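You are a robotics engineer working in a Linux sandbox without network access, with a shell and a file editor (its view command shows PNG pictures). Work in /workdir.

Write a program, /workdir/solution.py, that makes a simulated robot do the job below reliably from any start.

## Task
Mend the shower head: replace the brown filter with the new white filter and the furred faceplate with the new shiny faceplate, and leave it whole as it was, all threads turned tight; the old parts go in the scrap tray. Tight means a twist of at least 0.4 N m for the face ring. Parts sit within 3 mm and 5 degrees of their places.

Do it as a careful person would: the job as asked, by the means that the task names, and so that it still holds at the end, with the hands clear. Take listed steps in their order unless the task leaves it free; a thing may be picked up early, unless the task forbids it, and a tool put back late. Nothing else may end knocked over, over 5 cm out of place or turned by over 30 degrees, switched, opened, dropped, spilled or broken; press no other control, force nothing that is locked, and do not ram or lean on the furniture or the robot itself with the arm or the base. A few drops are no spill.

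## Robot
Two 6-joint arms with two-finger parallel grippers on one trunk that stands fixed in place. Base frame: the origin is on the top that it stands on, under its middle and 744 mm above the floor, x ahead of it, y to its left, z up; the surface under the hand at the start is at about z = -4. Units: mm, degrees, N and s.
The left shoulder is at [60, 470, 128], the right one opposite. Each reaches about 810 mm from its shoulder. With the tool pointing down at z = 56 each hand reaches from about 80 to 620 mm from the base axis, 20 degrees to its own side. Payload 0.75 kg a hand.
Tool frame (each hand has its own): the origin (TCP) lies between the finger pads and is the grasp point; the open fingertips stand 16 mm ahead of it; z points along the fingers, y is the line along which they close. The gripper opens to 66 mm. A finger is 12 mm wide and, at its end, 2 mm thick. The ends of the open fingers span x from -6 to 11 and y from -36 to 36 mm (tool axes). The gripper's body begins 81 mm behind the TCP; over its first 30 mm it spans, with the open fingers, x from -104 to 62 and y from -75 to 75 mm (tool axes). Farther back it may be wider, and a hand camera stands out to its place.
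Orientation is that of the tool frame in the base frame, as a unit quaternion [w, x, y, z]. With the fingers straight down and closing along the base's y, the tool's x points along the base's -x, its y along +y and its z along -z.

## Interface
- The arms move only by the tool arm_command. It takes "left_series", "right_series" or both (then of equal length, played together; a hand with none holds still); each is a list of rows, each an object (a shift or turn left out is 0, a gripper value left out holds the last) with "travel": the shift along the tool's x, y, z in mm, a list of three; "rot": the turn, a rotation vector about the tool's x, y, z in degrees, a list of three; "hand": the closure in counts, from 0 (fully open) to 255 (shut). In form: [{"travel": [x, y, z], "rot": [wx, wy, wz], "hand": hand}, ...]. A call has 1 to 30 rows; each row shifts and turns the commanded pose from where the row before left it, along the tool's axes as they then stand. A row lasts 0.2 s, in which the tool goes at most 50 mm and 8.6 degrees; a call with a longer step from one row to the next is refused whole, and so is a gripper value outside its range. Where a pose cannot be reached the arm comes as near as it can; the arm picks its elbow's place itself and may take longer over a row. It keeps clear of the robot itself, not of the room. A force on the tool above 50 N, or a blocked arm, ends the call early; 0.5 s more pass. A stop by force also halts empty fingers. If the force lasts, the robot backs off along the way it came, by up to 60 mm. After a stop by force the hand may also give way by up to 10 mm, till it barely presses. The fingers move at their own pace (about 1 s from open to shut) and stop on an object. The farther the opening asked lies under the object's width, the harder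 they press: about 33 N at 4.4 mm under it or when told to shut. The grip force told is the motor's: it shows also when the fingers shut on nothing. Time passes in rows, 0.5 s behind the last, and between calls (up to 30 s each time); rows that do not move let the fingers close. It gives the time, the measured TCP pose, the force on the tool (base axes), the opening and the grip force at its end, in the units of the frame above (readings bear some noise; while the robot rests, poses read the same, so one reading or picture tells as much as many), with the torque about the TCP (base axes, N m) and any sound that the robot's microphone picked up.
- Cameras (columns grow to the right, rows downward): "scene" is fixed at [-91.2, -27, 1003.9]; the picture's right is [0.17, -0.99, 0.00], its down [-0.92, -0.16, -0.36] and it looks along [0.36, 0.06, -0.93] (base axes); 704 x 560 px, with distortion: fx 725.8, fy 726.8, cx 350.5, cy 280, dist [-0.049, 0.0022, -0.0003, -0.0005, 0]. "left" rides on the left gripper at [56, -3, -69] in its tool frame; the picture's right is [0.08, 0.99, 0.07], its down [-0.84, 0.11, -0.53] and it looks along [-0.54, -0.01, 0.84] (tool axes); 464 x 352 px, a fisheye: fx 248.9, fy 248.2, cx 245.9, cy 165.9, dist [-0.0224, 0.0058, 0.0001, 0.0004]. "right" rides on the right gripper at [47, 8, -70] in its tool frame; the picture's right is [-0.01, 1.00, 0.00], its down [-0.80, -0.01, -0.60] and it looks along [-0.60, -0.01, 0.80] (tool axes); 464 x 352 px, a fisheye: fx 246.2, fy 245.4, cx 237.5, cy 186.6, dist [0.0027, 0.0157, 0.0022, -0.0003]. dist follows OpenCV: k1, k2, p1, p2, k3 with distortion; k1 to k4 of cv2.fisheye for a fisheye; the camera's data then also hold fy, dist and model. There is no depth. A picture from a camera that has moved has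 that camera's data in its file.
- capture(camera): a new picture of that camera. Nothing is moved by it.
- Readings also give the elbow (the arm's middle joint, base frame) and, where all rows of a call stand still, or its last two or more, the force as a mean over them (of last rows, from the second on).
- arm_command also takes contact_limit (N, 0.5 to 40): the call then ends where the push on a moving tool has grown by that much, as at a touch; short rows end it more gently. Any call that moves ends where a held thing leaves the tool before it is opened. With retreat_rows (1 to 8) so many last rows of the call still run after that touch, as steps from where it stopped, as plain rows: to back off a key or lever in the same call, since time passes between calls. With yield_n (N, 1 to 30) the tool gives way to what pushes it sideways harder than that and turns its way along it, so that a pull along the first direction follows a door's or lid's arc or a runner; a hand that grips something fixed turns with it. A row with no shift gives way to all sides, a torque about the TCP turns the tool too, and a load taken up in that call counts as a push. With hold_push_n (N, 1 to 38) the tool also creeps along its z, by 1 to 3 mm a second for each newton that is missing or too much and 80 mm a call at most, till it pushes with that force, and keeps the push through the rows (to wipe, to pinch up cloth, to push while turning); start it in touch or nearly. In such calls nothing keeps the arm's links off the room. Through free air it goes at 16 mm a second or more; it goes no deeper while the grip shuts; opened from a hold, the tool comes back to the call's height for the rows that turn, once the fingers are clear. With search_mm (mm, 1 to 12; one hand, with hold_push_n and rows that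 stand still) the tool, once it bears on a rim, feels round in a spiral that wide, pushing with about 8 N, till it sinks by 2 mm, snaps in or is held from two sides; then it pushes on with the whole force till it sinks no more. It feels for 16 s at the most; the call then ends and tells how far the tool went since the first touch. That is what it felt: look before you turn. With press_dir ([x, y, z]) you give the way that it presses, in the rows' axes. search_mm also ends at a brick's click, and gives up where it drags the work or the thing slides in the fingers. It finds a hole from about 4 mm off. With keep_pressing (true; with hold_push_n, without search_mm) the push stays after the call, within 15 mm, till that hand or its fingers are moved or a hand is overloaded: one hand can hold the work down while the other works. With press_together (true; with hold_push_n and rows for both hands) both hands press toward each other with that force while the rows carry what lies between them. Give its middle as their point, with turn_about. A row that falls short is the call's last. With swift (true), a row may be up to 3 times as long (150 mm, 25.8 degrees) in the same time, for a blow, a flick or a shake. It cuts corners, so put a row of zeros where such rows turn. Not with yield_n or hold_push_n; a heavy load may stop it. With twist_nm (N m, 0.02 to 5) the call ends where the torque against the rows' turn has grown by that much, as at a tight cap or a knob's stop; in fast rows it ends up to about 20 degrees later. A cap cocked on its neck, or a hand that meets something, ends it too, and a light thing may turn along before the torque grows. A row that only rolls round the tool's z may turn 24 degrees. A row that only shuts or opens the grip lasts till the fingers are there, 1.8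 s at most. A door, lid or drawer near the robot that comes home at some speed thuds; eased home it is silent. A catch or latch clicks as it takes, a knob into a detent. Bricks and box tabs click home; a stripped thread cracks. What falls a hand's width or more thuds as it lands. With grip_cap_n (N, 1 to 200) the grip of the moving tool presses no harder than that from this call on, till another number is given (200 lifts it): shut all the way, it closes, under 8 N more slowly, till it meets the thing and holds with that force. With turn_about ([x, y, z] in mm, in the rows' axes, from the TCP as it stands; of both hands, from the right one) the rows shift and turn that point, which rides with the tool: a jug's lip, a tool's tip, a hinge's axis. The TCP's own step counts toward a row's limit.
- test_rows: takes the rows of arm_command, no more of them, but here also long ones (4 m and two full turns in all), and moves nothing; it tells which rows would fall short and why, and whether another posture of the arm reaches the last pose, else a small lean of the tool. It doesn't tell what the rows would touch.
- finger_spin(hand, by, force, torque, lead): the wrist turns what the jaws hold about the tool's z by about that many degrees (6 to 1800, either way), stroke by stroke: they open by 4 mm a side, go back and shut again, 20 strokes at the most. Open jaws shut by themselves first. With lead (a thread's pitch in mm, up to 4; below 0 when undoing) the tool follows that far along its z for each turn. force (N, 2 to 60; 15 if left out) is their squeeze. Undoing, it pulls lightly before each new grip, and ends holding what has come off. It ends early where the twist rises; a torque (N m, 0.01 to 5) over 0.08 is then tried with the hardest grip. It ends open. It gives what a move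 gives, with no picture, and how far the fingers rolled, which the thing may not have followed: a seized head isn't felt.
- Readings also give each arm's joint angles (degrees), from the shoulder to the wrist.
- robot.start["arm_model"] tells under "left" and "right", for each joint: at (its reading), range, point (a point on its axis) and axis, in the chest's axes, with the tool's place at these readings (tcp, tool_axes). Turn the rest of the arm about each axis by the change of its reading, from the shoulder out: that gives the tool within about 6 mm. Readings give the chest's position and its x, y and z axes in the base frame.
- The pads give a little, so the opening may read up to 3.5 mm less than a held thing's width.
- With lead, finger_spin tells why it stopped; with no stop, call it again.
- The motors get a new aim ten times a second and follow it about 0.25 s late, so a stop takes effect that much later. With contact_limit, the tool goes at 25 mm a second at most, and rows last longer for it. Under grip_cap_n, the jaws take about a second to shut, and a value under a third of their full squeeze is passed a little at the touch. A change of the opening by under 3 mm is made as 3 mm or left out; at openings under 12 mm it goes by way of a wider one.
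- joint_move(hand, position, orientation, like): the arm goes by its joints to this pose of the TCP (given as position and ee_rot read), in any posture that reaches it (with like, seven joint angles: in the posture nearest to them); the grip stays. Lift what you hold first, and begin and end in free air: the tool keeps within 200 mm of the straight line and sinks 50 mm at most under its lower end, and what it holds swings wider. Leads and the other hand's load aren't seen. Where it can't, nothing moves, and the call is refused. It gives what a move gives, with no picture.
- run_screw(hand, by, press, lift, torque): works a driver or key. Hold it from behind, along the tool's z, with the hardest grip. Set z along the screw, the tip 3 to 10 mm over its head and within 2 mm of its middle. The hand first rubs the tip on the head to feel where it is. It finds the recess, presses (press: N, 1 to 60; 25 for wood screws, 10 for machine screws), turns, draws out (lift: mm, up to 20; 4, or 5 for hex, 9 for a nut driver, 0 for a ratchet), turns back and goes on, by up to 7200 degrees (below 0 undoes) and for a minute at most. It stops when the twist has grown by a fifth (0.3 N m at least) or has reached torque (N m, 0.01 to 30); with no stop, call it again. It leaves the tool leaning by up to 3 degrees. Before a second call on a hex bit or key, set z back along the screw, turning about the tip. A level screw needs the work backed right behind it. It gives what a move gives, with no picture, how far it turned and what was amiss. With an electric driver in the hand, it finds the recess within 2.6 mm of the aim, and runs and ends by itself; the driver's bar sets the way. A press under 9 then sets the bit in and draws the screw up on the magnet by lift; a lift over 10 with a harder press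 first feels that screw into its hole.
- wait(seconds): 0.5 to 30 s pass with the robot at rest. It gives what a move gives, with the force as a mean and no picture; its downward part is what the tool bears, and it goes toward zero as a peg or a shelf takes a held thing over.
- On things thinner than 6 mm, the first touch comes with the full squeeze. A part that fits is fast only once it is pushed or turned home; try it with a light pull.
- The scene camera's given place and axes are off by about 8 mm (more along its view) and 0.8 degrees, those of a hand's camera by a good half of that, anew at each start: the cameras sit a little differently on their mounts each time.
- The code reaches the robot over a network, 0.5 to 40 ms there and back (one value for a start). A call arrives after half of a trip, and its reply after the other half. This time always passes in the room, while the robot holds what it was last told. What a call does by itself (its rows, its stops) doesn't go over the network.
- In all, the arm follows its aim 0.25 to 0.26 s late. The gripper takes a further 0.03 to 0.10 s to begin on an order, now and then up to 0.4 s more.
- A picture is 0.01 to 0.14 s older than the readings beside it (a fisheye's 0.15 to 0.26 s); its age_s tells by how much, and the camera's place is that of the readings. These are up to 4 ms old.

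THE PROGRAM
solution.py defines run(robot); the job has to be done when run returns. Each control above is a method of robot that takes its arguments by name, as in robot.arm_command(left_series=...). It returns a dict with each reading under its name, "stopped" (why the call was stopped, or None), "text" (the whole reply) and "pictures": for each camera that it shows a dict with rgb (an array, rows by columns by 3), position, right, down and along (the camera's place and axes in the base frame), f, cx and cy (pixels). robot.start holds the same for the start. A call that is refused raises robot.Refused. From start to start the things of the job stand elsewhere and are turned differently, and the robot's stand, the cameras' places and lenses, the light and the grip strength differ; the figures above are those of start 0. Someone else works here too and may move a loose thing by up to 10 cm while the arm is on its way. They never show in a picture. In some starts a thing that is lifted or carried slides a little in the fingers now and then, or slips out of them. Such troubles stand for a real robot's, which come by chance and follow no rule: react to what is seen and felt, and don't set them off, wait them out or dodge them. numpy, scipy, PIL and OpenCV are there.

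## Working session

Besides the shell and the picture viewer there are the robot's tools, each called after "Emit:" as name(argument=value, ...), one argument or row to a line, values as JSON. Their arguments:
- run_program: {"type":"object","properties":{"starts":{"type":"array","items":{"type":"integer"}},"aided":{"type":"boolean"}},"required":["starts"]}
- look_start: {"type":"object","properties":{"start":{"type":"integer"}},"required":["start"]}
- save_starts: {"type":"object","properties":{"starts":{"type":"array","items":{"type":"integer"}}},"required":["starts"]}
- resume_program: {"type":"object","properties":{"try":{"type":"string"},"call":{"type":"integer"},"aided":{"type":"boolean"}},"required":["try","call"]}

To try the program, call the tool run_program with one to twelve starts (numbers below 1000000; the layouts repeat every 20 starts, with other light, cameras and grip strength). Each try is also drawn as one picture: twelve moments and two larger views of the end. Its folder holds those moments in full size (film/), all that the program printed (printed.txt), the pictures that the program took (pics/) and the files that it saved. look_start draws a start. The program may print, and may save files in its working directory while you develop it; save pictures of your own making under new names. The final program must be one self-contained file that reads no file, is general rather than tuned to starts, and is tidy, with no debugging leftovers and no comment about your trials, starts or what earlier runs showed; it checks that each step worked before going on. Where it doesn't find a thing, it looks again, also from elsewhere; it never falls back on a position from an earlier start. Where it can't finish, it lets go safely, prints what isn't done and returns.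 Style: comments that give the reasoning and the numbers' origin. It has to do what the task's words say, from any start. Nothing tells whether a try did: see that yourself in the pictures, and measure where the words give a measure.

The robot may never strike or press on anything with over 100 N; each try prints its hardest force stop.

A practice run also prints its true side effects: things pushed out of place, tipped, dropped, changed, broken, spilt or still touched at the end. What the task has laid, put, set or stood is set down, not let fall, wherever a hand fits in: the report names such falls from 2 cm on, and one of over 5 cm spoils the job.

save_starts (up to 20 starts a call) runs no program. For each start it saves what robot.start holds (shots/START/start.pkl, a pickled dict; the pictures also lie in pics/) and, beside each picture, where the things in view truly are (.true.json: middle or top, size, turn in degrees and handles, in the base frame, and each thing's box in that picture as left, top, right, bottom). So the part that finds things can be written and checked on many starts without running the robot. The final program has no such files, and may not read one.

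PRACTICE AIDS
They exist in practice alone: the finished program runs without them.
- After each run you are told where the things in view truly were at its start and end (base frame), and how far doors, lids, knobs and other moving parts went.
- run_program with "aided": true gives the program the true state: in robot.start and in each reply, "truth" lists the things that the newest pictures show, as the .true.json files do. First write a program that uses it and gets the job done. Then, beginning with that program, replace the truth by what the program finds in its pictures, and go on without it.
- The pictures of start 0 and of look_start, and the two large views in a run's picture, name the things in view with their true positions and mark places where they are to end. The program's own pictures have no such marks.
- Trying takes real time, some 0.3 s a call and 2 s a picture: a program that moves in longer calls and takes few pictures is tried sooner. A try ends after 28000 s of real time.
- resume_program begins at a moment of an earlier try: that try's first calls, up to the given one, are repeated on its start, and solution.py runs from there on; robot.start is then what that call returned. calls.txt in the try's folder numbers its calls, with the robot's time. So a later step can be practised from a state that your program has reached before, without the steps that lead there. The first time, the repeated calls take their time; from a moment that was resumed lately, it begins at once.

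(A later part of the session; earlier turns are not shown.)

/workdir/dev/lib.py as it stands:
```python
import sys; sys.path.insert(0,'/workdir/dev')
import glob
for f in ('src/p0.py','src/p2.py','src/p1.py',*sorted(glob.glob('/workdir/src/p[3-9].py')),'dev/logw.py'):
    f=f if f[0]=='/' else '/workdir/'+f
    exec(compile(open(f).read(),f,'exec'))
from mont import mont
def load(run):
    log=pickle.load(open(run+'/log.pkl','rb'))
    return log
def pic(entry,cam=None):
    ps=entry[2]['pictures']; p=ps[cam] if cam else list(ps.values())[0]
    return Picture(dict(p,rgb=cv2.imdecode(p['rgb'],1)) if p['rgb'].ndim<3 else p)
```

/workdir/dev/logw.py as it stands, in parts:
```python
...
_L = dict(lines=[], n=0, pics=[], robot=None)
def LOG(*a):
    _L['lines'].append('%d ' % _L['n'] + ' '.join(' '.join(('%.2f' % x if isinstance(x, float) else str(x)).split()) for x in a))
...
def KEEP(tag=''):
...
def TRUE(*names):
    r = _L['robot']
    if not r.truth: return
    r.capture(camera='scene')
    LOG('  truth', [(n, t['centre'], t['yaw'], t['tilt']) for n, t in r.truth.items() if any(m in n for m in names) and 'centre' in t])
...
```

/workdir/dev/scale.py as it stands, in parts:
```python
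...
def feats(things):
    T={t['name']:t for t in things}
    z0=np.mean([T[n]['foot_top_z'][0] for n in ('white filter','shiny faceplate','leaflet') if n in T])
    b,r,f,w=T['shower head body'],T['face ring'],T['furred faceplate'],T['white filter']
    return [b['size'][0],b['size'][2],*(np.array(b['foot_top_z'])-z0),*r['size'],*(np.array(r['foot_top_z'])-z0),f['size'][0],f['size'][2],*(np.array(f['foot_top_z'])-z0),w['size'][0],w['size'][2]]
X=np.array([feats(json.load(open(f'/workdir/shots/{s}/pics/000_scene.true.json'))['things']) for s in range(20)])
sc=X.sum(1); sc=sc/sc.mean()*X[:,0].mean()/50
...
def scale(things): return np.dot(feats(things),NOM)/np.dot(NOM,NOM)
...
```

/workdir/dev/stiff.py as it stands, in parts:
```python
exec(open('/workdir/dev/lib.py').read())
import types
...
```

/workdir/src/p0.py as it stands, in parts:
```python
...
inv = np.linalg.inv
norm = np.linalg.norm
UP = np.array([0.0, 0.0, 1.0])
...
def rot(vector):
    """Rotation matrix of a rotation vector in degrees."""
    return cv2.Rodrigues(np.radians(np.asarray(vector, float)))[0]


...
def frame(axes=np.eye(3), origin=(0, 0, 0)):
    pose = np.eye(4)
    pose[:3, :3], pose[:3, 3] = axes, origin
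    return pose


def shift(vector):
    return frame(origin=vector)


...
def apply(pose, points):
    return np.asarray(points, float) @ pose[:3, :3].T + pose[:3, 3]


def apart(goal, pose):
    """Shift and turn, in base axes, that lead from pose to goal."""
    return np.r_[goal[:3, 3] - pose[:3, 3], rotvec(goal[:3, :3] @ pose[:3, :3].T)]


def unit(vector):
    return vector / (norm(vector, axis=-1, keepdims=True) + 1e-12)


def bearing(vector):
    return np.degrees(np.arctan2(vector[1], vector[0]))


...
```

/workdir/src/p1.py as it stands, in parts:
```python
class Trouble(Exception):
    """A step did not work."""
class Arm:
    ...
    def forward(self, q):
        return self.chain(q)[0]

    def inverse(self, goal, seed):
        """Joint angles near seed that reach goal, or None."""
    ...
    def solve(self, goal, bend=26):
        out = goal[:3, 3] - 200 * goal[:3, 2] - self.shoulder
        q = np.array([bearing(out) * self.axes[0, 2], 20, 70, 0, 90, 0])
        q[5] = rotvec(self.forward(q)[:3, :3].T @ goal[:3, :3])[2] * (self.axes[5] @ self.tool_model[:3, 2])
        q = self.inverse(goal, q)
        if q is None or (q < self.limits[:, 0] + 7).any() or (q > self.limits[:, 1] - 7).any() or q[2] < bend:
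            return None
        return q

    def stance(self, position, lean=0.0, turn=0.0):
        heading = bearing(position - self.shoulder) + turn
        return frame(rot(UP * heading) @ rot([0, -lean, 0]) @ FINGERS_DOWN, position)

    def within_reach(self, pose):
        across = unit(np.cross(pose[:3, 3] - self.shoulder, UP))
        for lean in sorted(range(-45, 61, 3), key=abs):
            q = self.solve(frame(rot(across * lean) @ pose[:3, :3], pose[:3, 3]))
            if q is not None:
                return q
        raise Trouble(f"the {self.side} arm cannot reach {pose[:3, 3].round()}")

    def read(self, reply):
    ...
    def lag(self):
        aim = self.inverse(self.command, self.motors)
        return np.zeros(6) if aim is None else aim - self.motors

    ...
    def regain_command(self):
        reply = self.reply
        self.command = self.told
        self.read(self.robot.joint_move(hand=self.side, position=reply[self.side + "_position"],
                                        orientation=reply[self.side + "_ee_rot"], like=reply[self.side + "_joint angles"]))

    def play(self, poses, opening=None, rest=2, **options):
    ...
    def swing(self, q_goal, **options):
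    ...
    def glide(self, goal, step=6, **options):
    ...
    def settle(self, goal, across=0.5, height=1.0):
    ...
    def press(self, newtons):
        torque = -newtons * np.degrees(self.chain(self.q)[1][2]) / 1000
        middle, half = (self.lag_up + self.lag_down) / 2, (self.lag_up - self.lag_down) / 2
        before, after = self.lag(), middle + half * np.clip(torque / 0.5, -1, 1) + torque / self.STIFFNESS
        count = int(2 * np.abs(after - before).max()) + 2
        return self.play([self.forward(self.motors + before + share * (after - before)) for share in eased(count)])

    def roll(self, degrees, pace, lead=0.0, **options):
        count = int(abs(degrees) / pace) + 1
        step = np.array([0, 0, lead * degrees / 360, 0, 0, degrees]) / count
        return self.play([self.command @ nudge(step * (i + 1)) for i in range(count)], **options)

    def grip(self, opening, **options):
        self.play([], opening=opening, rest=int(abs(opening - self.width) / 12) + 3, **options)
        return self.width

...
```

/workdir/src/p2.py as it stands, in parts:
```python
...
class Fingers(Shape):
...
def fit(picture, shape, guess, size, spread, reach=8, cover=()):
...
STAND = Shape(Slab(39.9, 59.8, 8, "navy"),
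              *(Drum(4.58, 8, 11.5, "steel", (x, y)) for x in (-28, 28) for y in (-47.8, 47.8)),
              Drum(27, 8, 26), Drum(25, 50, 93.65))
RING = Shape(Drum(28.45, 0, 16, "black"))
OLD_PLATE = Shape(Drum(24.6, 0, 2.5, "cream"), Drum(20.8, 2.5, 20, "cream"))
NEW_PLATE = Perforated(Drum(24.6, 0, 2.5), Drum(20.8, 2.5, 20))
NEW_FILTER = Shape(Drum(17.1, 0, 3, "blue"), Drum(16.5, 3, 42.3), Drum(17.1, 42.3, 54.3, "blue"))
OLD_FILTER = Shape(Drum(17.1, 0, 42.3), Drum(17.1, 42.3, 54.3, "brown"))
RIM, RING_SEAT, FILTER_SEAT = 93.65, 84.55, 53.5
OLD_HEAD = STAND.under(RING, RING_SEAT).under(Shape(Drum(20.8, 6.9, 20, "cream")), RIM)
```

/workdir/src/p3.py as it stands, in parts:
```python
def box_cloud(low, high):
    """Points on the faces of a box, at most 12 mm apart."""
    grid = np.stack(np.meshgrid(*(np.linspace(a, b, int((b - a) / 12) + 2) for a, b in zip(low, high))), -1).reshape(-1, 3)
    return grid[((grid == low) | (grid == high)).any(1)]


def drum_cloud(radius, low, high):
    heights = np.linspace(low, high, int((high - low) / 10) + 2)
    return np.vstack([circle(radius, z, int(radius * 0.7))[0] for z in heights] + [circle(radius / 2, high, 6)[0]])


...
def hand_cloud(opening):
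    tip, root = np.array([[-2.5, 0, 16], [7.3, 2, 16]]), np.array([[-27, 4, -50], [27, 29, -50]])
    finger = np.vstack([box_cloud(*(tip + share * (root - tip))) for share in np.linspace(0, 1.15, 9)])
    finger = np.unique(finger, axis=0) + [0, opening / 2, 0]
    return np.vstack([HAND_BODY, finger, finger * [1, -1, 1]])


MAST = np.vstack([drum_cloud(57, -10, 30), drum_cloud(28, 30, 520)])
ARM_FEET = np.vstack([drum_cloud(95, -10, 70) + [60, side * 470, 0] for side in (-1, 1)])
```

View /workdir/v/a.png

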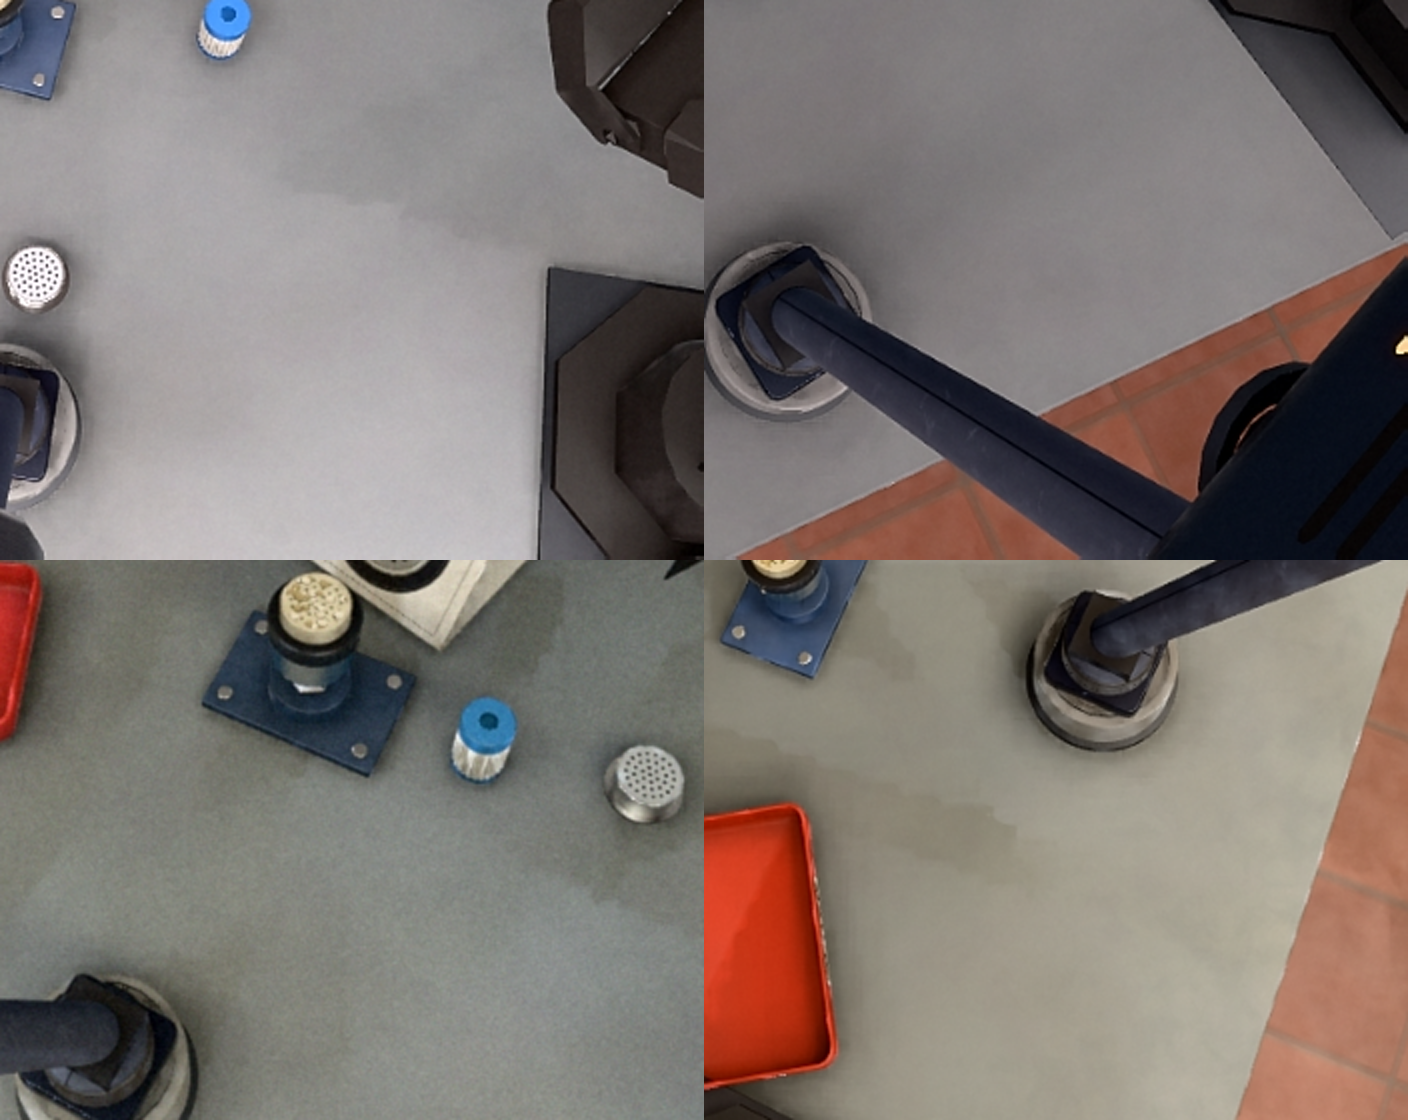

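```bash
cd /workdir && python3 - <<'E'
s=open('src/p3.py').read()
s=s.replace("ARM_FEET = np.vstack([drum_cloud(95, -10, 70) + [60, side * 470, 0] for side in (-1, 1)])","ARM_FEET = np.vstack([cloud + [60, side * 470, 0] for side in (-1, 1)\n                      for cloud in (box_cloud((-102, -102, 0), (102, 102, 10)), drum_cloud(85, 10, 70))])")
s+='''

class Part:
    def __init__(self, name, shape, diameter=0.0, tips=0.0, seat=0.0):
        self.name, self.shape, self.diameter, self.tips, self.seat = name, shape, diameter, tips, seat
        self.cloud = np.vstack([drum_cloud(piece.radius, piece.low, piece.high) + [*piece.centre, 0]
                                for piece in shape.pieces if isinstance(piece, Drum)])
        self.pose = None
        self.in_hand = None
'''
open('src/p3.py','w').write(s)
E
cat > src/p4.py <<'E'


class Bench:
    def __init__(self, robot):
        self.robot = robot
        self.left, self.right = self.arms = [Arm(robot, side) for side in ("left", "right")]
        self.head = Part("shower head", STAND, 50, 76)
        self.ring = Part("face ring", RING, 56.9, 2.5, RING_SEAT)
        self.old_plate = Part("furred faceplate", OLD_PLATE, 41.6, 6.5, RIM)
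        self.new_plate = Part("shiny faceplate", NEW_PLATE, 41.6, 6.5, RIM)
        self.old_filter = Part("brown filter", OLD_FILTER, 34.2, 44.5, FILTER_SEAT)
        self.new_filter = Part("white filter", NEW_FILTER, 34.2, 43.5, FILTER_SEAT)
        self.parts = [self.head, self.ring, self.old_plate, self.new_plate, self.old_filter, self.new_filter]
        self.size, self.sightings = 1.0, []
        self.leaflet = self.tray_walls = np.zeros((0, 3))

    @property
    def table(self):
        return self.head.pose[2, 3]

    def seat(self, part):
        return self.head.pose @ shift(UP * part.seat * self.size)

    def room(self, around, *more):
        clouds = [apply(part.pose, part.cloud * self.size) for part in self.parts
                  if part.pose is not None and norm(part.pose[:2, 3] - around[:2]) > 15]
        return cKDTree(np.vstack([MAST, ARM_FEET, self.leaflet, self.tray_walls, *clouds, *more]))

    def travel(self, arm, goal, hanging=0.0):
        cruise = self.table + (114 + hanging) * self.size + 40

        def raised(pose):
            return shift(UP * max(cruise - pose[2, 3], 0)) @ pose

        def off_mast(pose):
            out = pose[:3, 3] * [1, 1, 0]
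            return shift(unit(out) * max(175 - norm(out), 0)) @ pose

        start, goal = raised(arm.pose), raised(goal)
        if arm.pose[2, 3] < cruise - 8:
            arm.glide(arm.forward(arm.within_reach(start)), step=15)
        near = norm(apart(goal, start) / [80, 80, 200, 20, 20, 20]) < 1
        for pose in [goal] if near else [off_mast(start), off_mast(goal), goal]:
            q = arm.within_reach(pose)
            if norm(apart(arm.forward(q), arm.pose)) > 9:
                arm.swing(q)

    def park(self, arm):
        self.travel(arm, arm.stance(np.array([290, arm.shoulder[1] * 0.8, 240])))

    def find_camera(self, arm):
        picture = arm.look()
        picture.blind[3:-3, 3:-3] = 0
        seen = fit(picture, Fingers(arm.width), arm.pose, 1, [4, 4, 4, 0.25, 0.25, 0.25], reach=30)
        LOG('fingers', arm.side, seen.share, apart(seen.pose, arm.pose)); KEEP('fingers')
        arm.mount = inv(seen.pose) @ picture.pose

    def adjust(self):
        def unpack(x):
            return frame(rot(UP * x[15]), x[12:15]), x[16] / 100

        def misses(x):
            head, size = unpack(x)
            rows = []
            for arm, motors, seen in self.sightings:
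                i = 6 * self.arms.index(arm)
                tool = arm.forward(motors + x[i:i + 6])
                miss = apart(head @ inv(arm.mount @ frame(seen[:3, :3], seen[:3, 3] * size)), tool) / [0.5, 0.5, 0.5, 0.15, 0.15, 0.2]
                rows += [miss / (1 + miss @ miss / 24) ** 0.25, (tool - arm.forward(motors))[:3, 3] / 20]
            return np.concatenate(rows + [x[:12] / np.tile([2, 1.5, 1.5, 4, 4, 4], 2), [(size - 1) / 0.05]])

        x = np.r_[self.left.bias, self.right.bias, self.head.pose[:3, 3], bearing(self.head.pose[:3, 0]), 100 * self.size]
        x = least_squares(misses, x, max_nfev=8).x
        self.left.bias, self.right.bias = x[:6], x[6:12]
        self.head.pose, self.size = unpack(x)

    def calibrate(self, arm):
        shares = []
        for height, back, side, lean, turn in ((200, 0, 0, 0, 0), (165, 0, 0, 0, 80), (165, 0, 0, 0, -80), (165, 0, 0, 15, 0), (175, 70, 50, 0, 0), (175, 70, -50, 0, 0), (150, 0, 0, 0, 0)):
            foot = self.head.pose[:3, 3]
            out = unit((foot - arm.shoulder) * [1, 1, 0])
            self.travel(arm, arm.stance(foot + UP * height * self.size - back * out + side * np.cross(UP, out), lean, turn))
            picture = arm.look()
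            seen = fit(picture, OLD_HEAD, self.head.pose, self.size, [20, 20, 20, 4, 4, 6], reach=30)
            KEEP('head'); shares.append(seen.share)
            if seen.share > 0.6:
                relative = inv(picture.pose) @ seen.pose
                self.sightings.append((arm, arm.motors, frame(relative[:3, :3], relative[:3, 3] / self.size)))
                self.adjust()
        LOG('calib', np.array(shares), arm.bias, self.head.pose[:3, 3], '%.3f' % self.size)

    def look(self, arm, load=None):
        picture = arm.look()
        if norm(arm.pose[:2, 3] - self.head.pose[:2, 3]) < 30:
            cover = [(part.shape, part.pose) for part in self.parts[1:] if part.pose is not None]
            if load:
                cover.append((load.shape, arm.pose @ load.in_hand))
            seen = fit(picture, STAND, self.head.pose, self.size, [1, 1, 0.7, 0.15, 0.15, 0.5], reach=5, cover=cover)
            LOG('   stand', seen.share, seen.count, apart(seen.pose, self.head.pose)[:3]); KEEP('stand')
        return picture

    def see(self, picture, part, guess, spread=(8, 8, 0.7, 0.3, 0.3, 0.1), reach=13, hidden_by=()):
        seen = fit(picture, part.shape, guess, self.size, spread, reach, [(other.shape, pose) for other, pose in hidden_by])
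        LOG('  see', part.name, seen.share, seen.count, apart(seen.pose, guess)[:5]); KEEP(part.name)
        return seen.pose if seen.share > 0.55 else None

    def grasp(self, arm, part, pose, lean, turn):
        return arm.stance(apply(pose, UP * part.tips * self.size), lean, turn) @ shift([0, 0, -16])

    def opening(self, part):
        return min(66, part.diameter * self.size + 18)

    def best_grasp(self, arm, part, pose, leans, rise, *more):
        room, hand = self.room(pose[:3, 3], *more), hand_cloud(self.opening(part))
        best = np.inf, None
        for effort, lean, turn in sorted((abs(lean - leans[0]) / 2 + abs(turn) / 15 * (1 + abs(lean) / 20), lean, turn)
                                         for lean in leans for turn in range(-160, 161, 10)):
            if effort >= best[0]:
                break
            tool = self.grasp(arm, part, pose, lean, turn)
            ends = tool, shift(UP * rise) @ tool
            gap = min(room.query(apply(end, hand), distance_upper_bound=25)[0].min() for end in ends)
            cost = effort + max(0, 25 - gap) ** 2 / 4
            if cost < best[0] and all(arm.solve(end) is not None for end in ends):
                best = cost, tool
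                self.dbg = (arm.side, lean, turn, round(min(gap, 25)))
        return best

    def plan(self, part, target):
        best = np.inf,
        for lean in (0, 10, 20, -15, 30, 40) if part is not self.ring else (0,):
            for arm in sorted(self.arms, key=lambda arm: norm(arm.shoulder - self.head.pose[:3, 3])):
                if abs(lean) / 2 < best[0]:
                    (take_cost, take), (give_cost, give) = (self.best_grasp(arm, part, pose, [lean], self.rise(part))
                                                            for pose in (part.pose, target))
                    if abs(lean) / 2 + take_cost + give_cost < best[0]:
                        best = abs(lean) / 2 + take_cost + give_cost, arm, take, give
        if best[0] > 150:
            raise Trouble(f"no hand can carry the {part.name} to its place")
        LOG('plan', part.name, best[0], best[1].side, np.degrees(np.arccos(-best[2][2, 2])))
        return best[1:]

    def rise(self, part):
        """How far a part rises off its seat till it is clear."""
        return {RING_SEAT: 29.2, RIM: 14.2, FILTER_SEAT: 40.2}[part.seat] * self.size + 6

    def reach_round(self, arm, part, tool):
        arm.grip(self.opening(part))
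        self.travel(arm, tool)
        top = (part.shape.height - part.tips) * self.size
        for height in (top + 30, top + 6, 0):
            seen = self.see(self.look(arm), part, part.pose)
            if seen is None:
                raise Trouble(f"the {part.name} is not where it was")
            tool, part.pose = shift(apart(seen, part.pose)[:3]) @ tool, seen
            arm.glide(arm.forward(arm.within_reach(shift(UP * height) @ tool)), step=10 if height > top + 10 else 5)
        arm.settle(tool, 0.8, 1.2)
        return tool

    def close_on(self, arm, part):
        arm.grip(0, grip_cap_n=10)
        arm.grip(0, grip_cap_n=200)
        LOG('  closed', arm.width, part.diameter * self.size)
        if not -6 < arm.width - part.diameter * self.size < 2:
            raise Trouble(f"the fingers missed the {part.name}")
        part.in_hand, part.pose = inv(arm.pose) @ part.pose, None
        part.in_hand[1, 3] = 0

    def see_load(self, arm, part):
        picture = self.look(arm, part)
        seen = self.see(picture, part, arm.pose @ part.in_hand, (3, 3, 3, 2, 2, 0.1))
        if seen is None:
            raise Trouble(f"the {part.name} is not in the hand as it was")
        part.in_hand = inv(arm.pose) @ seen
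        LOG('   in hand', part.in_hand[:3, 3], np.degrees(part.in_hand[:2, 2]), arm.width)
        return picture

    def set_on(self, arm, part, tool, target, clear):
        self.travel(arm, tool, part.tips)
        for height in (clear + 20, clear, clear - 3):
            self.see_load(arm, part)
            axis = (tool @ part.in_hand)[:3, 2]
            tool = frame(rot(np.degrees(np.cross(axis, UP)))) @ tool
            tool = shift(apart(target, tool @ part.in_hand)[:3]) @ tool
            arm.glide(arm.forward(arm.within_reach(shift(UP * height) @ tool)), step=10 if height > clear else 5)
        arm.settle(shift(UP * height) @ tool, 0.4, 1.5)
        self.see_load(arm, part)
        arm.glide(tool, step=3, free=False)
        LOG('  down', apart(arm.pose, tool), arm.force); TRUE(part.name, 'body')
        arm.press(3)
        LOG('  pressed', apart(arm.pose, tool), arm.force); TRUE(part.name, 'body')
        self.look(arm, part)
        return arm.pose[2, 3] - tool[2, 3]

    def let_go(self, arm, part):
        arm.press(0)
        part.pose, part.in_hand = shift((arm.pose @ part.in_hand)[:3, 3]), None
        arm.grip(self.opening(part))
        arm.glide(shift(UP * 28) @ arm.pose)

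    def free_spot(self):
        room, spots = self.room(np.full(2, np.inf)), []
        for x in range(100, 400, 10):
            for y in range(-300, 301, 10):
                spot = np.array([x, y, self.table])
                gap = min(room.query(spot + UP * 15)[0], room.query(spot + UP * 110)[0] - 20)
                if (np.abs(apply(inv(self.tray), spot)[:2]) > self.tray_half).any():
                    spots.append((norm(spot - self.head.pose[:3, 3]) + 0.3 * norm(spot - self.ring_arm.shoulder) + 10 * max(0, 85 - gap), x, y))
        return shift([*min(spots)[1:], self.table])

    def tray_spot(self, side):
        return shift(apply(self.tray, [side * 0.42 * self.tray_half[0], 0, 4]))

    @property
    def ring_arm(self):
        return min(self.arms, key=lambda arm: norm(arm.shoulder - self.head.pose[:3, 3]))

    def regrip_ring(self, arm, height, turn):
        tool = self.grasp(arm, self.ring, self.head.pose @ shift(UP * height), 0, turn)
        arm.swing(arm.solve(tool))
        arm.settle(tool, 0.6, 1.0)
        self.ring.pose = self.head.pose @ shift(UP * height)
        self.close_on(arm, self.ring)

    def ring_height(self, arm):
        return (arm.pose @ self.ring.in_hand)[2, 3] - self.table

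    def take_ring_off(self):
        arm, ring = self.ring_arm, self.ring
        height = RING_SEAT * self.size
        self.old_plate.pose = self.seat(self.old_plate)
        tool = self.grasp(arm, ring, self.seat(ring), 0, -160)
        self.travel(arm, tool)
        for above in (35, 20, 0):
            arm.glide(shift(UP * above) @ tool)
        for stroke in range(9):
            self.regrip_ring(arm, height, -160)
            if stroke == 0:
                tw = []
                for i in range(14):
                    arm.roll(-1, 1); tw.append((round(arm.twist, 2), round(arm.lag()[5], 1)))
                LOG('breakaway', np.array(tw).T)
            arm.roll(-320 if stroke else -306, 8, 2 * self.size)
            height = self.ring_height(arm)
            LOG('undo', height / self.size, arm.twist, arm.force); TRUE('ring', 'body')
            if stroke >= 4:
                tool = arm.pose
                arm.glide(shift(UP * 10) @ tool)
                seen = self.see(self.look(arm), self.old_plate, self.old_plate.pose, (1, 1, 6, 0.5, 0.5, 0.1), 20, [(ring, arm.pose @ ring.in_hand)])
                LOG('trial', apart(arm.pose, tool)); TRUE('ring', 'body')
                break
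            arm.grip(66)
        arm.glide(shift(UP * 30) @ tool)
        target = self.free_spot()
        self.set_on(arm, ring, self.best_grasp(arm, ring, target, [0], 30)[1], target, 10)
        self.let_go(arm, ring)
        if arm is not self.left:
            self.park(arm)

    def scrap_plate(self):
        part, target = self.old_plate, self.tray_spot(1)
        arm, take, give = self.plan(part, target)
        take = self.reach_round(arm, part, take)
        self.close_on(arm, part)
        arm.glide(shift(UP * self.rise(part)) @ take, step=4)
        self.old_filter.pose = self.seat(self.old_filter)
        self.set_on(arm, part, give, target, 10)
        self.let_go(arm, part)

    def plan_pull(self):
        best = np.inf,
        for lean in (72, 78, 66):
            hold_cost, hold = self.best_grasp(self.right, self.head, self.head.pose, [lean], 0)
            if hold is not None:
                d = self.dbg
                cost, take = self.best_grasp(self.left, self.old_filter, self.old_filter.pose, [0, 10, 20, 30, -10, -20, -30],
                                             self.rise(self.old_filter), apply(hold, hand_cloud(66)))
                if hold_cost + cost < best[0]:
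                    best = hold_cost + cost, hold, take
                    dd = d, self.dbg
        LOG('pull plan', best[0], dd)
        return best[1:]

    def scrap_filter(self):
        part, target, arm, holder = self.old_filter, self.tray_spot(-1), self.left, self.right
        hold, take = self.plan_pull()
        self.travel(holder, hold, 30)
        holder.glide(shift(UP * 40) @ hold, step=10)
        holder.glide(hold)
        holder.settle(hold, 1.0, 2.0)
        holder.look()
        holder.grip(0, grip_cap_n=10)
        holder.grip(0, grip_cap_n=200)
        LOG('hold', holder.width, apart(holder.pose, hold), holder.force); TRUE('body')
        for f in (10, 20):
            holder.press(f)
            LOG('hold', f, apart(holder.pose, hold), holder.force, holder.reply['right_torque']); TRUE('body')
        take = self.reach_round(arm, part, take)
        self.close_on(arm, part)
        start = arm.command
        for k in range(1, 12):
            arm.play([shift(UP * (8 * k - 4)) @ start, shift(UP * 8 * k) @ start]); holder.read(arm.reply)
            LOG('pull', k, apart(arm.pose, take)[:3], arm.force, apart(holder.pose, hold)[:3]); TRUE('body', 'brown')
            if arm.pose[2, 3] - take[2, 3] > 22:
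                break
        holder.look()
        arm.glide(shift(UP * self.rise(part)) @ take, step=4)
        self.travel(arm, take, part.tips)
        lean = np.degrees(np.arcsin(-take[2, 0]))
        self.set_on(arm, part, self.best_grasp(arm, part, target, [lean], 30)[1], target, 10)
        self.let_go(arm, part)
        holder.press(0)
        holder.grip(66)
        holder.glide(shift(UP * 100) @ hold, step=10)
        self.park(holder)
        self.park(arm)

    def fit_part(self, part):
        target = self.seat(part)
        arm, take, give = self.plan(part, target)
        for other in self.arms:
            if other is not arm:
                self.park(other)
        self.travel(arm, give)
        self.look(arm)
        take = self.reach_round(arm, part, take)
        self.see(self.look(arm), part, part.pose)
        self.close_on(arm, part)
        short = self.set_on(arm, part, give, target, self.rise(part))
        self.let_go(arm, part)
        return arm, give

    def mend(self):
        for arm in sorted(self.arms, key=lambda arm: arm is self.ring_arm):
            self.find_camera(arm)
            self.calibrate(arm)
            if arm is not self.ring_arm:
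                self.park(arm)
        self.take_ring_off()
        self.scrap_plate()
        self.scrap_filter()
        arm, give = self.fit_part(self.new_filter)
        self.see(self.look(arm), self.new_filter, self.seat(self.new_filter), (2, 2, 5, 1, 1, 0.1), 20)
        arm.grip(18)
        top = shift(UP * (54.3 - 43.5) * self.size) @ give
        arm.glide(top, step=3, free=False)
        for f in (3, 10, 20, 30):
            arm.press(f)
            LOG('home', f, apart(arm.pose, top), arm.force); TRUE('white', 'body')
        arm.press(0)
        arm.glide(shift(UP * 20) @ top)
        arm.grip(66)
        self.new_filter.pose = self.seat(self.new_filter)
        self.see(self.look(arm), self.new_filter, self.seat(self.new_filter), (2, 2, 5, 1, 1, 0.1), 20)
        arm, give = self.fit_part(self.new_plate)
        self.see(self.look(arm), self.new_plate, self.seat(self.new_plate), (2, 2, 5, 1, 1, 0.1), 20)
        if arm is not self.ring_arm:
            self.park(arm)
        arm, ring = self.ring_arm, self.ring
        take = self.reach_round(arm, ring, self.best_grasp(arm, ring, ring.pose, [0], 30)[1])
        self.see(self.look(arm), ring, ring.pose)
        self.close_on(arm, ring)
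        target = self.head.pose @ shift(UP * 92.5 * self.size)
        self.set_on(arm, ring, self.grasp(arm, ring, target, 0, 160), target, 21.2 * self.size + 6)
        for stroke in range(8):
            for k in range(8):
                stopped = arm.roll(40, 2, 2 * self.size, twist_nm=0.35)
                LOG('screw', stroke, k, self.ring_height(arm) / self.size, arm.twist, arm.lag()[5], arm.q[5], arm.force)
                if stopped or abs(arm.twist) > 0.4: break
            TRUE('ring', 'body')
            height = self.ring_height(arm)
            if stopped or abs(arm.twist) > 0.4: break
            arm.press(0)
            arm.grip(66)
            self.regrip_ring(arm, height, 160)
            arm.press(2)
        for k in range(16):
            arm.roll(1, 1)
            LOG('tight', arm.twist, arm.lag()[5], arm.q[5])
        TRUE('ring', 'body')
        self.let_go(arm, ring)
        self.park(arm)
E
cat > dev/aid.py <<'E'
def aid(B, things):
    T = {t['name']: t for t in things}
    b = T['shower head body']; z = T['scrap tray']['foot_top_z'][0]
    B.head.pose = frame(rot(UP * (b['yaw'] + 90)), [*b['centre'][:2], z])
    for p in (B.new_filter, B.new_plate):
        if p.name in T: p.pose = shift([*T[p.name]['centre'][:2], z])
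    t = T['scrap tray']; B.tray = frame(rot(UP * t['yaw']), [*t['centre'][:2], z]); B.tray_half = np.array(t['size'][:2]) / 2
    c = box_cloud((*-B.tray_half, 0), (*B.tray_half, 30)); B.tray_walls = apply(B.tray, c[(np.abs(c[:, :2]) == B.tray_half).any(1)])
    t = T['leaflet']; w, d, h = t['size']; F = frame(rot(UP * (t['yaw'] + 90)), [*t['centre'][:2], z])
    B.leaflet = apply(F, [[(u - .5) * d, v * w, u * h] for u in np.linspace(0, 1, 30) for v in np.linspace(-.5, .5, 40)])
E
cat > dev/e5.py <<'E'
def main(robot):
    B = Bench(robot)
    aid(B, robot.truth.values())
    for a in B.arms:
        a.regain_command(); B.park(a)
    robot.capture(camera='scene'); aid(B, robot.truth.values())
    B.mend()
E
cat > mk.sh <<'E'
#!/bin/bash
cd /workdir; cat src/p0.py src/p2.py src/p1.py src/p[3-9].py dev/logw.py "$@" > solution.py
E
cat > dev/t1.py <<'E'
exec(open('/workdir/dev/lib.py').read()); exec(open('/workdir/dev/aid.py').read())
import types,json,time
from scale import scale
for s in range(20):
    st=pickle.load(open(f'shots/{s}/start.pkl','rb')); th=json.load(open(f'shots/{s}/pics/000_scene.true.json'))['things']
    B=Bench(types.SimpleNamespace(start=st)); aid(B,th); B.size=scale(th); _L['lines']=[]; t=time.time()
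    B.ring.pose=B.free_spot(); B.old_filter.pose=B.seat(B.old_filter); B.old_plate.pose=B.seat(B.old_plate)
    out=[]
    for p,tg in ((B.ring,B.seat(B.ring)),(B.old_plate,B.tray_spot(1)),(B.new_filter,B.seat(B.new_filter)),(B.new_plate,B.seat(B.new_plate))):
        try:
            if p.pose is not None: B.plan(p,tg)
        except Trouble as e: LOG(e)
    hold,take=B.plan_pull(); lean = np.degrees(np.arcsin(-take[2, 0]))
    LOG(B.right.solve(hold)[3:].round(), B.left.solve(take)[3:].round(), B.best_grasp(B.left,B.old_filter,B.tray_spot(-1),[lean],30)[0])
    import re
    print(s,'%.0fs'%(time.time()-t),re.sub(r"0 plan|\.\d\d|faceplate|face|filter|[(),']|eft|ight",'',' |'.join(_L['lines'])))
E
python3 dev/t1.py
```

```text
0 2s   ring 0 l 0 | furred  4 l 0 | white  5 r 10 | shiny  13 l 15 |0 pull plan 36 r 78 0 22 l 20 -50 16 |0 [ -0. -45. -0.] [ 19. 60. -66.] 0
1 1s   ring 2 r 0 | furred  0 l 0 | white  0 r 0 | shiny  12 r 10 |0 pull plan 40 r 72 0 23 l 20 -30 15 |0 [ 0. -53. -0.] [ 13. 60. -39.] 0
2 1s   ring 1 r 0 | furred  0 l 0 | white  0 r 0 | shiny  1 r 0 |0 pull plan 39 r 72 0 25 l 20 -40 15 |0 [ -0. -45. -0.] [ 17. 59. -53.] 0
3 2s   ring 0 l 0 | furred  11 l 0 | white  5 l 10 | shiny  5 r 10 |0 pull plan 32 r 78 0 23 l 10 -60 16 |0 [ 0. -41. -0.] [ 9. 74. -66.] 0
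4 2s   ring 0 l 0 | furred  6 l 0 | white  5 r 10 | shiny  4 l 0 |0 pull plan 32 r 78 0 25 l -10 60 16 |0 [ -0. -42. -0.] [ 8. 90. 56.] 0
5 2s   ring 1 r 0 | furred  10 l 0 | white  0 r 0 | shiny  16 r 30 |0 pull plan 34 r 78 -20 24 l 10 -60 17 |0 [-139. 59. 164.] [ 9. 79. -65.] 0
6 1s   ring 0 l 0 | furred  4 l 0 | white  5 r 10 | shiny  2 l 0 |0 pull plan 35 r 78 0 25 l -10 70 15 |0 [ -0. -44. -0.] [ 9. 83. 64.] 0
7 1s   ring 1 r 0 | furred  4 l 0 | white  0 r 0 | shiny  10 r 10 |0 pull plan 39 r 72 0 24 l 20 -40 15 |0 [ 0. -46. -0.] [ 16. 61. -52.] 0
8 2s   ring 2 r 0 | furred  8 l 0 | white  14 r 15 | shiny  0 r 0 |0 pull plan 35 r 78 0 20 l 10 -40 16 |0 [ 0. -54. -0.] [ 7. 71. -45.] 0
9 1s   ring 0 l 0 | furred  1 l 0 | white  0 r 0 | shiny  0 r 0 |0 pull plan 38 r 78 -30 25 l 10 -80 17 |0 [-120. 56. 149.] [ 10. 82. -85.] 0
10 2s   ring 0 r 0 | furred  14 l 10 | white  0 r 0 | shiny  0 r 0 |0 pull plan 25 r 78 0 25 l 10 -50 17 |0 [ -0. -55. -0.] [ 8. 86. -53.] 0
11 2s   ring 0 l 0 | furred  10 l 0 | white  5 r 10 | shiny  0 l 0 |0 pull plan 36 r 78 -10 25 l 0 80 14 |0 [-157. 42. 166.] [ 0. 73. 80.] 0
12 1s   ring 0 r 0 | furred  6 l 0 | white  0 r 0 | shiny  0 r 0 |0 pull plan 55 r 72 -30 22 l 20 -80 15 |0 [-117. 52. 149.] [ 20. 81. -91.] 0
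13 1s   ring 0 l 0 | furred  10 l 0 | white  0 r 0 | shiny  0 r 0 |0 pull plan 49 r 72 -20 21 l 20 -50 16 |0 [-135. 48. 158.] [ 19. 61. -65.] 0
14 1s   ring 0 l 0 | furred  4 l 0 | white  0 l 0 | shiny  0 r 0 |0 pull plan 48 r 78 -40 23 l 0 60 14 |0 [-107. 63. 144.] [ 0. 75. 60.] 0
15 1s   ring 0 r 0 | furred  3 l 0 | white  0 r 0 | shiny  0 r 0 |0 pull plan 36 r 78 0 20 l 10 -60 16 |0 [ -0. -51. -0.] [ 9. 85. -64.] 0
16 1s   ring 0 r 0 | furred  9 l 0 | white  0 r 0 | shiny  0 r 0 |0 pull plan 27 r 78 0 25 l 10 -50 17 |0 [ -0. -52. -0.] [ 8. 80. -54.] 0
17 1s   ring 0 l 0 | furred  0 l 0 | white  0 r 0 | shiny  0 r 0 |0 pull plan 46 r 78 40 25 l 20 -10 16 |0 [ 107. 62. -143.] [ 5. 52. -14.] 0Traceback (most recent call last):
  File "/workdir/dev/t1.py", line 6, in <module>
    B=Bench(types.SimpleNamespace(start=st)); aid(B,th); B.size=scale(th); _L['lines']=[]; t=time.time()
                                              ~~~^^^^^^
  File "<string>", line 3, in aid
KeyError: 'scrap tray'
```

```bash
cd /workdir && python3 - <<'E'
s=open('src/p1.py').read()
s=s.replace('''        q = self.inverse(goal, q)
        if q is None or (q <''','''        q = self.inverse(goal, q)
        if q is not None:
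            if np.cos(np.radians(q[3])) < 0:
                q[3:] = q[3:] * [1, -1, 1] + [180, 0, 180]
            q = self.inverse(goal, (q + 180) % 360 - 180)
        if q is None or (q <''')
open('src/p1.py','w').write(s)
s=open('src/p4.py').read()
s=s.replace("@ shift([0, 0, -16])","@ shift([0, 0, -6 if part is self.head else -16])").replace("STAND, 50, 76)","STAND, 50, 70)").replace("for lean in (72, 78, 66):","for lean in (78, 72, 84):")
open('src/p4.py','w').write(s)
s=open('dev/t1.py').read()
s=s.replace("    B=Bench(","    th+=[t for c in ('left','right') for t in json.load(open(f'shots/{s}/pics/000_{c}.true.json'))['things']]\n    if not any(t['name']=='scrap tray' for t in th): print(s,'no tray'); continue\n    B=Bench(").replace("if p.pose is not None: B.plan(p,tg)","pass")
open('dev/t1.py','w').write(s)
E
python3 dev/t1.py;  ./mk.sh dev/aid.py dev/e5.py
```

```text
0 0s 0 pull plan 19 r 84 0 25 l 10 -50 19 |0 [ -0. -54. -0.] [ 9. 67. -57.] 0
1 0s 0 pull plan 32 r 84 -30 25 l 10 -60 18 |0 [ 55. -76. -11.] [ 9. 81. -65.] 0
2 0s 0 pull plan 26 r 84 -20 25 l 0 80 17 |0 [ 36. -67. -12.] [ 0. 81. 80.] 0
3 0s 0 pull plan 22 r 84 20 25 l 10 -40 20 |0 [-38. -54. 21.] [ 7. 69. -45.] 0
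4 0s 0 pull plan 21 r 84 0 25 l 10 -60 19 |0 [ -0. -51. -0.] [ 9. 74. -66.] 0
5 0s 0 pull plan 26 r 78 10 21 l 10 -30 18 |0 [-20. -58. 7.] [ 6. 72. -33.] 0
6 0s 0 pull plan 20 r 84 0 25 l -10 70 19 |0 [ -0. -53. -0.] [ 9. 83. 64.] 0
7 0s 0 pull plan 29 r 84 -30 25 l 0 70 17 |0 [ 53. -70. -18.] [ 0. 85. 70.] 0
8 0s 0 pull plan 26 r 84 40 23 l 10 0 20 |0 [-67. -71. 27.] [-0. 67. -0.] 0
9 0s 0 pull plan 29 r 84 -40 25 l 0 50 18 |0 [ 68. -67. -33.] [ 0. 85. 50.] 0
10 0s 0 pull plan 16 r 84 0 22 l 10 -50 21 |0 [ -0. -67. -0.] [ 8. 86. -53.] 0
11 0s 0 pull plan 21 r 84 -10 25 l 0 80 18 |0 [ 20. -51. -11.] [ 0. 73. 80.] 0
12 1s 0 pull plan 63 r 72 -40 18 l -10 50 14 |0 [ 76. -58. -37.] [ 7. 97. 47.] 0
13 1s 0 pull plan 43 r 84 70 22 l 10 40 19 |0 [ 82. 89. -136.] [-7. 67. 45.] 0
14 1s 0 pull plan 52 r 78 -40 18 l 10 -80 18 |0 [ 71. -62. -35.] [ 10. 73. -88.] 0
15 1s 0 pull plan 24 r 78 10 24 l 10 -50 18 |0 [-21. -52. 10.] [ 8. 82. -54.] 0
16 0s 0 pull plan 15 r 84 0 25 l 10 -50 20 |0 [ -0. -62. -0.] [ 8. 80. -54.] 0
17 0s 0 pull plan 33 r 84 50 25 l 10 0 18 |0 [-79. -74. 38.] [ 0. 67. -0.] 0
18 no tray
19 0s 0 pull plan 33 r 84 60 25 l 10 0 20 |0 [-89. -80. 47.] [ 0. 71. -0.] 0
```

View /workdir/shots/18/pics/000_scene.png

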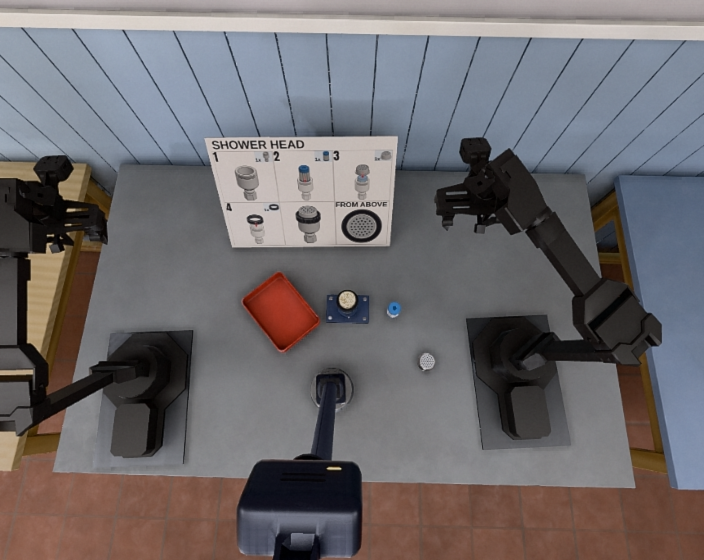

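```bash
cd /workdir && python3 - <<'E'
s=open('src/p4.py').read()
s=s.replace("for lean in (78, 72, 84):","hand = hand_cloud(66)\n        for lean in (78, 70, 62):").replace("apply(hold, hand_cloud(66)))","apply(hold, hand[hand[:, 2] < -40]))").replace("STAND, 50, 70)","STAND, 50, 72)")
open('src/p4.py','w').write(s)
E
python3 dev/t1.py | cut -c1-100;  ./mk.sh dev/aid.py dev/e5.py
```

```text
0 0s 0 pull plan 11 r 78 0 25 l 20 0 23 |0 [ -0. -44. -0.] [ 0. 47. -0.] 0
1 0s 0 pull plan 21 r 70 -10 25 l 30 -20 25 |0 [ 23. -51. -8.] [ 18. 42. -35.] 0
2 0s 0 pull plan 18 r 70 0 25 l 30 -10 22 |0 [ -0. -42. -0.] [ 11. 35. -20.] 6
3 0s 0 pull plan 14 r 78 10 25 l 10 -10 21 |0 [-22. -42. 14.] [ 2. 66. -12.] 0
4 0s 0 pull plan 13 r 78 0 25 l 20 -20 24 |0 [ -0. -42. -0.] [ 10. 52. -28.] 0
5 0s 0 pull plan 14 r 70 0 25 l 20 -20 22 |0 [ -0. -42. -0.] [ 9. 56. -27.] 0
6 0s 0 pull plan 11 r 78 0 25 l 20 -10 24 |0 [ -0. -43. -0.] [ 5. 48. -15.] 0
7 0s 0 pull plan 18 r 70 0 24 l 30 -10 23 |0 [ 0. -42. -0.] [ 10. 37. -19.] 0
8 0s 0 pull plan 16 r 70 0 25 l 20 -20 21 |0 [ 0. -39. -0.] [ 10. 54. -28.] 0
9 0s 0 pull plan 22 r 62 0 24 l 30 -40 23 |0 [ -0. -20. -0.] [ 28. 53. -63.] 0
10 0s 0 pull plan 10 r 78 0 25 l 10 -20 21 |0 [ -0. -56. -0.] [ 4. 80. -22.] 0
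11 0s 0 pull plan 15 r 78 -10 25 l 20 -10 23 |0 [ 22. -42. -14.] [ 6. 46. -15.] 0
12 0s 0 pull plan 31 r 62 -10 22 l 30 -60 23 |0 [ 30. -28. -20.] [ 31. 66. -82.] 0
13 0s 0 pull plan 27 r 70 -10 20 l 20 -20 21 |0 [ 24. -41. -12.] [ 10. 51. -29.] 0
14 0s 0 pull plan 33 r 62 -10 20 l 30 -50 23 |0 [ 33. -25. -23.] [ 33. 54. -79.] 11
15 1s 0 pull plan 14 r 78 10 25 l 10 -10 21 |0 [-21. -51. 10.] [ 2. 75. -11.] 0
16 0s 0 pull plan 10 r 78 0 25 l 10 -20 21 |0 [ -0. -52. -0.] [ 4. 74. -22.] 0
17 0s 0 pull plan 25 r 78 40 22 l 20 0 25 |0 [-72. -62. 36.] [ 0. 51. -0.] 0
18 no tray
19 0s 0 pull plan 28 r 62 30 25 l 30 -20 22 |0 [-80. -38. 53.] [ 18. 43. -35.] 0
```

Emit:
run_program(
  starts=[0],
  aided=true,
)

```text
start 0: the program crashed; ended at 404 s after 221 calls; force stops 0; side effects: sh body is still touched; picture: runs/008_start0/film.png
truly, at the start (base frame, mm): white filter middle [301.0, -115.0, 22.0], turned -47.0 degrees; shiny faceplate middle [103.0, -8.0, 6.0], turned 15.0 degrees; face ring middle [278.0, 55.0, 85.0], turned -96.0 degrees; furred faceplate middle [278.0, 55.0, 96.0], turned -96.0 degrees; scrap top [134.0, 196.0, 0.0], turned -113.0 degrees; leaflet middle [515.0, -61.0, 124.0], turned -92.0 degrees; shower head body middle [278.0, 55.0, 45.0], turned -96.0 degrees; scrap tray middle [134.0, 196.0, 10.0], turned -113.0 degrees
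truly, at the end (base frame, mm): white filter middle [301.0, -115.0, 22.0], turned -47.0 degrees; shiny faceplate middle [103.0, -8.0, 6.0], turned 15.0 degrees; face ring middle [303.0, 185.0, 4.0], turned -89.0 degrees; brown filter middle [279.0, 55.0, 74.0], turned -95.0 degrees; furred faceplate middle [120.0, 160.0, 10.0], turned -140.0 degrees; scrap top [134.0, 196.0, 0.0], turned -113.0 degrees; shower head body middle [279.0, 55.0, 45.0], turned -95.0 degrees; scrap tray middle [134.0, 196.0, 10.0], turned -113.0 degrees; leaflet middle [515.0, -61.0, 124.0], turned -92.0 degrees
Traceback (most recent call last):
  File "solution.py", line 1029, in run
    try: main(robot)
         ~~~~^^^^^^^
  File "solution.py", line 1049, in main
    B.mend()
    ~~~~~~^^
  File "solution.py", line 946, in mend
    self.scrap_filter()
    ~~~~~~~~~~~~~~~~~^^
  File "solution.py", line 903, in scrap_filter
    take = self.reach_round(arm, part, take)
  File "solution.py", line 758, in reach_round
    raise Trouble(f"the {part.name} is not where it was")
<run_path>.Trouble: the brown filter is not where it was
```

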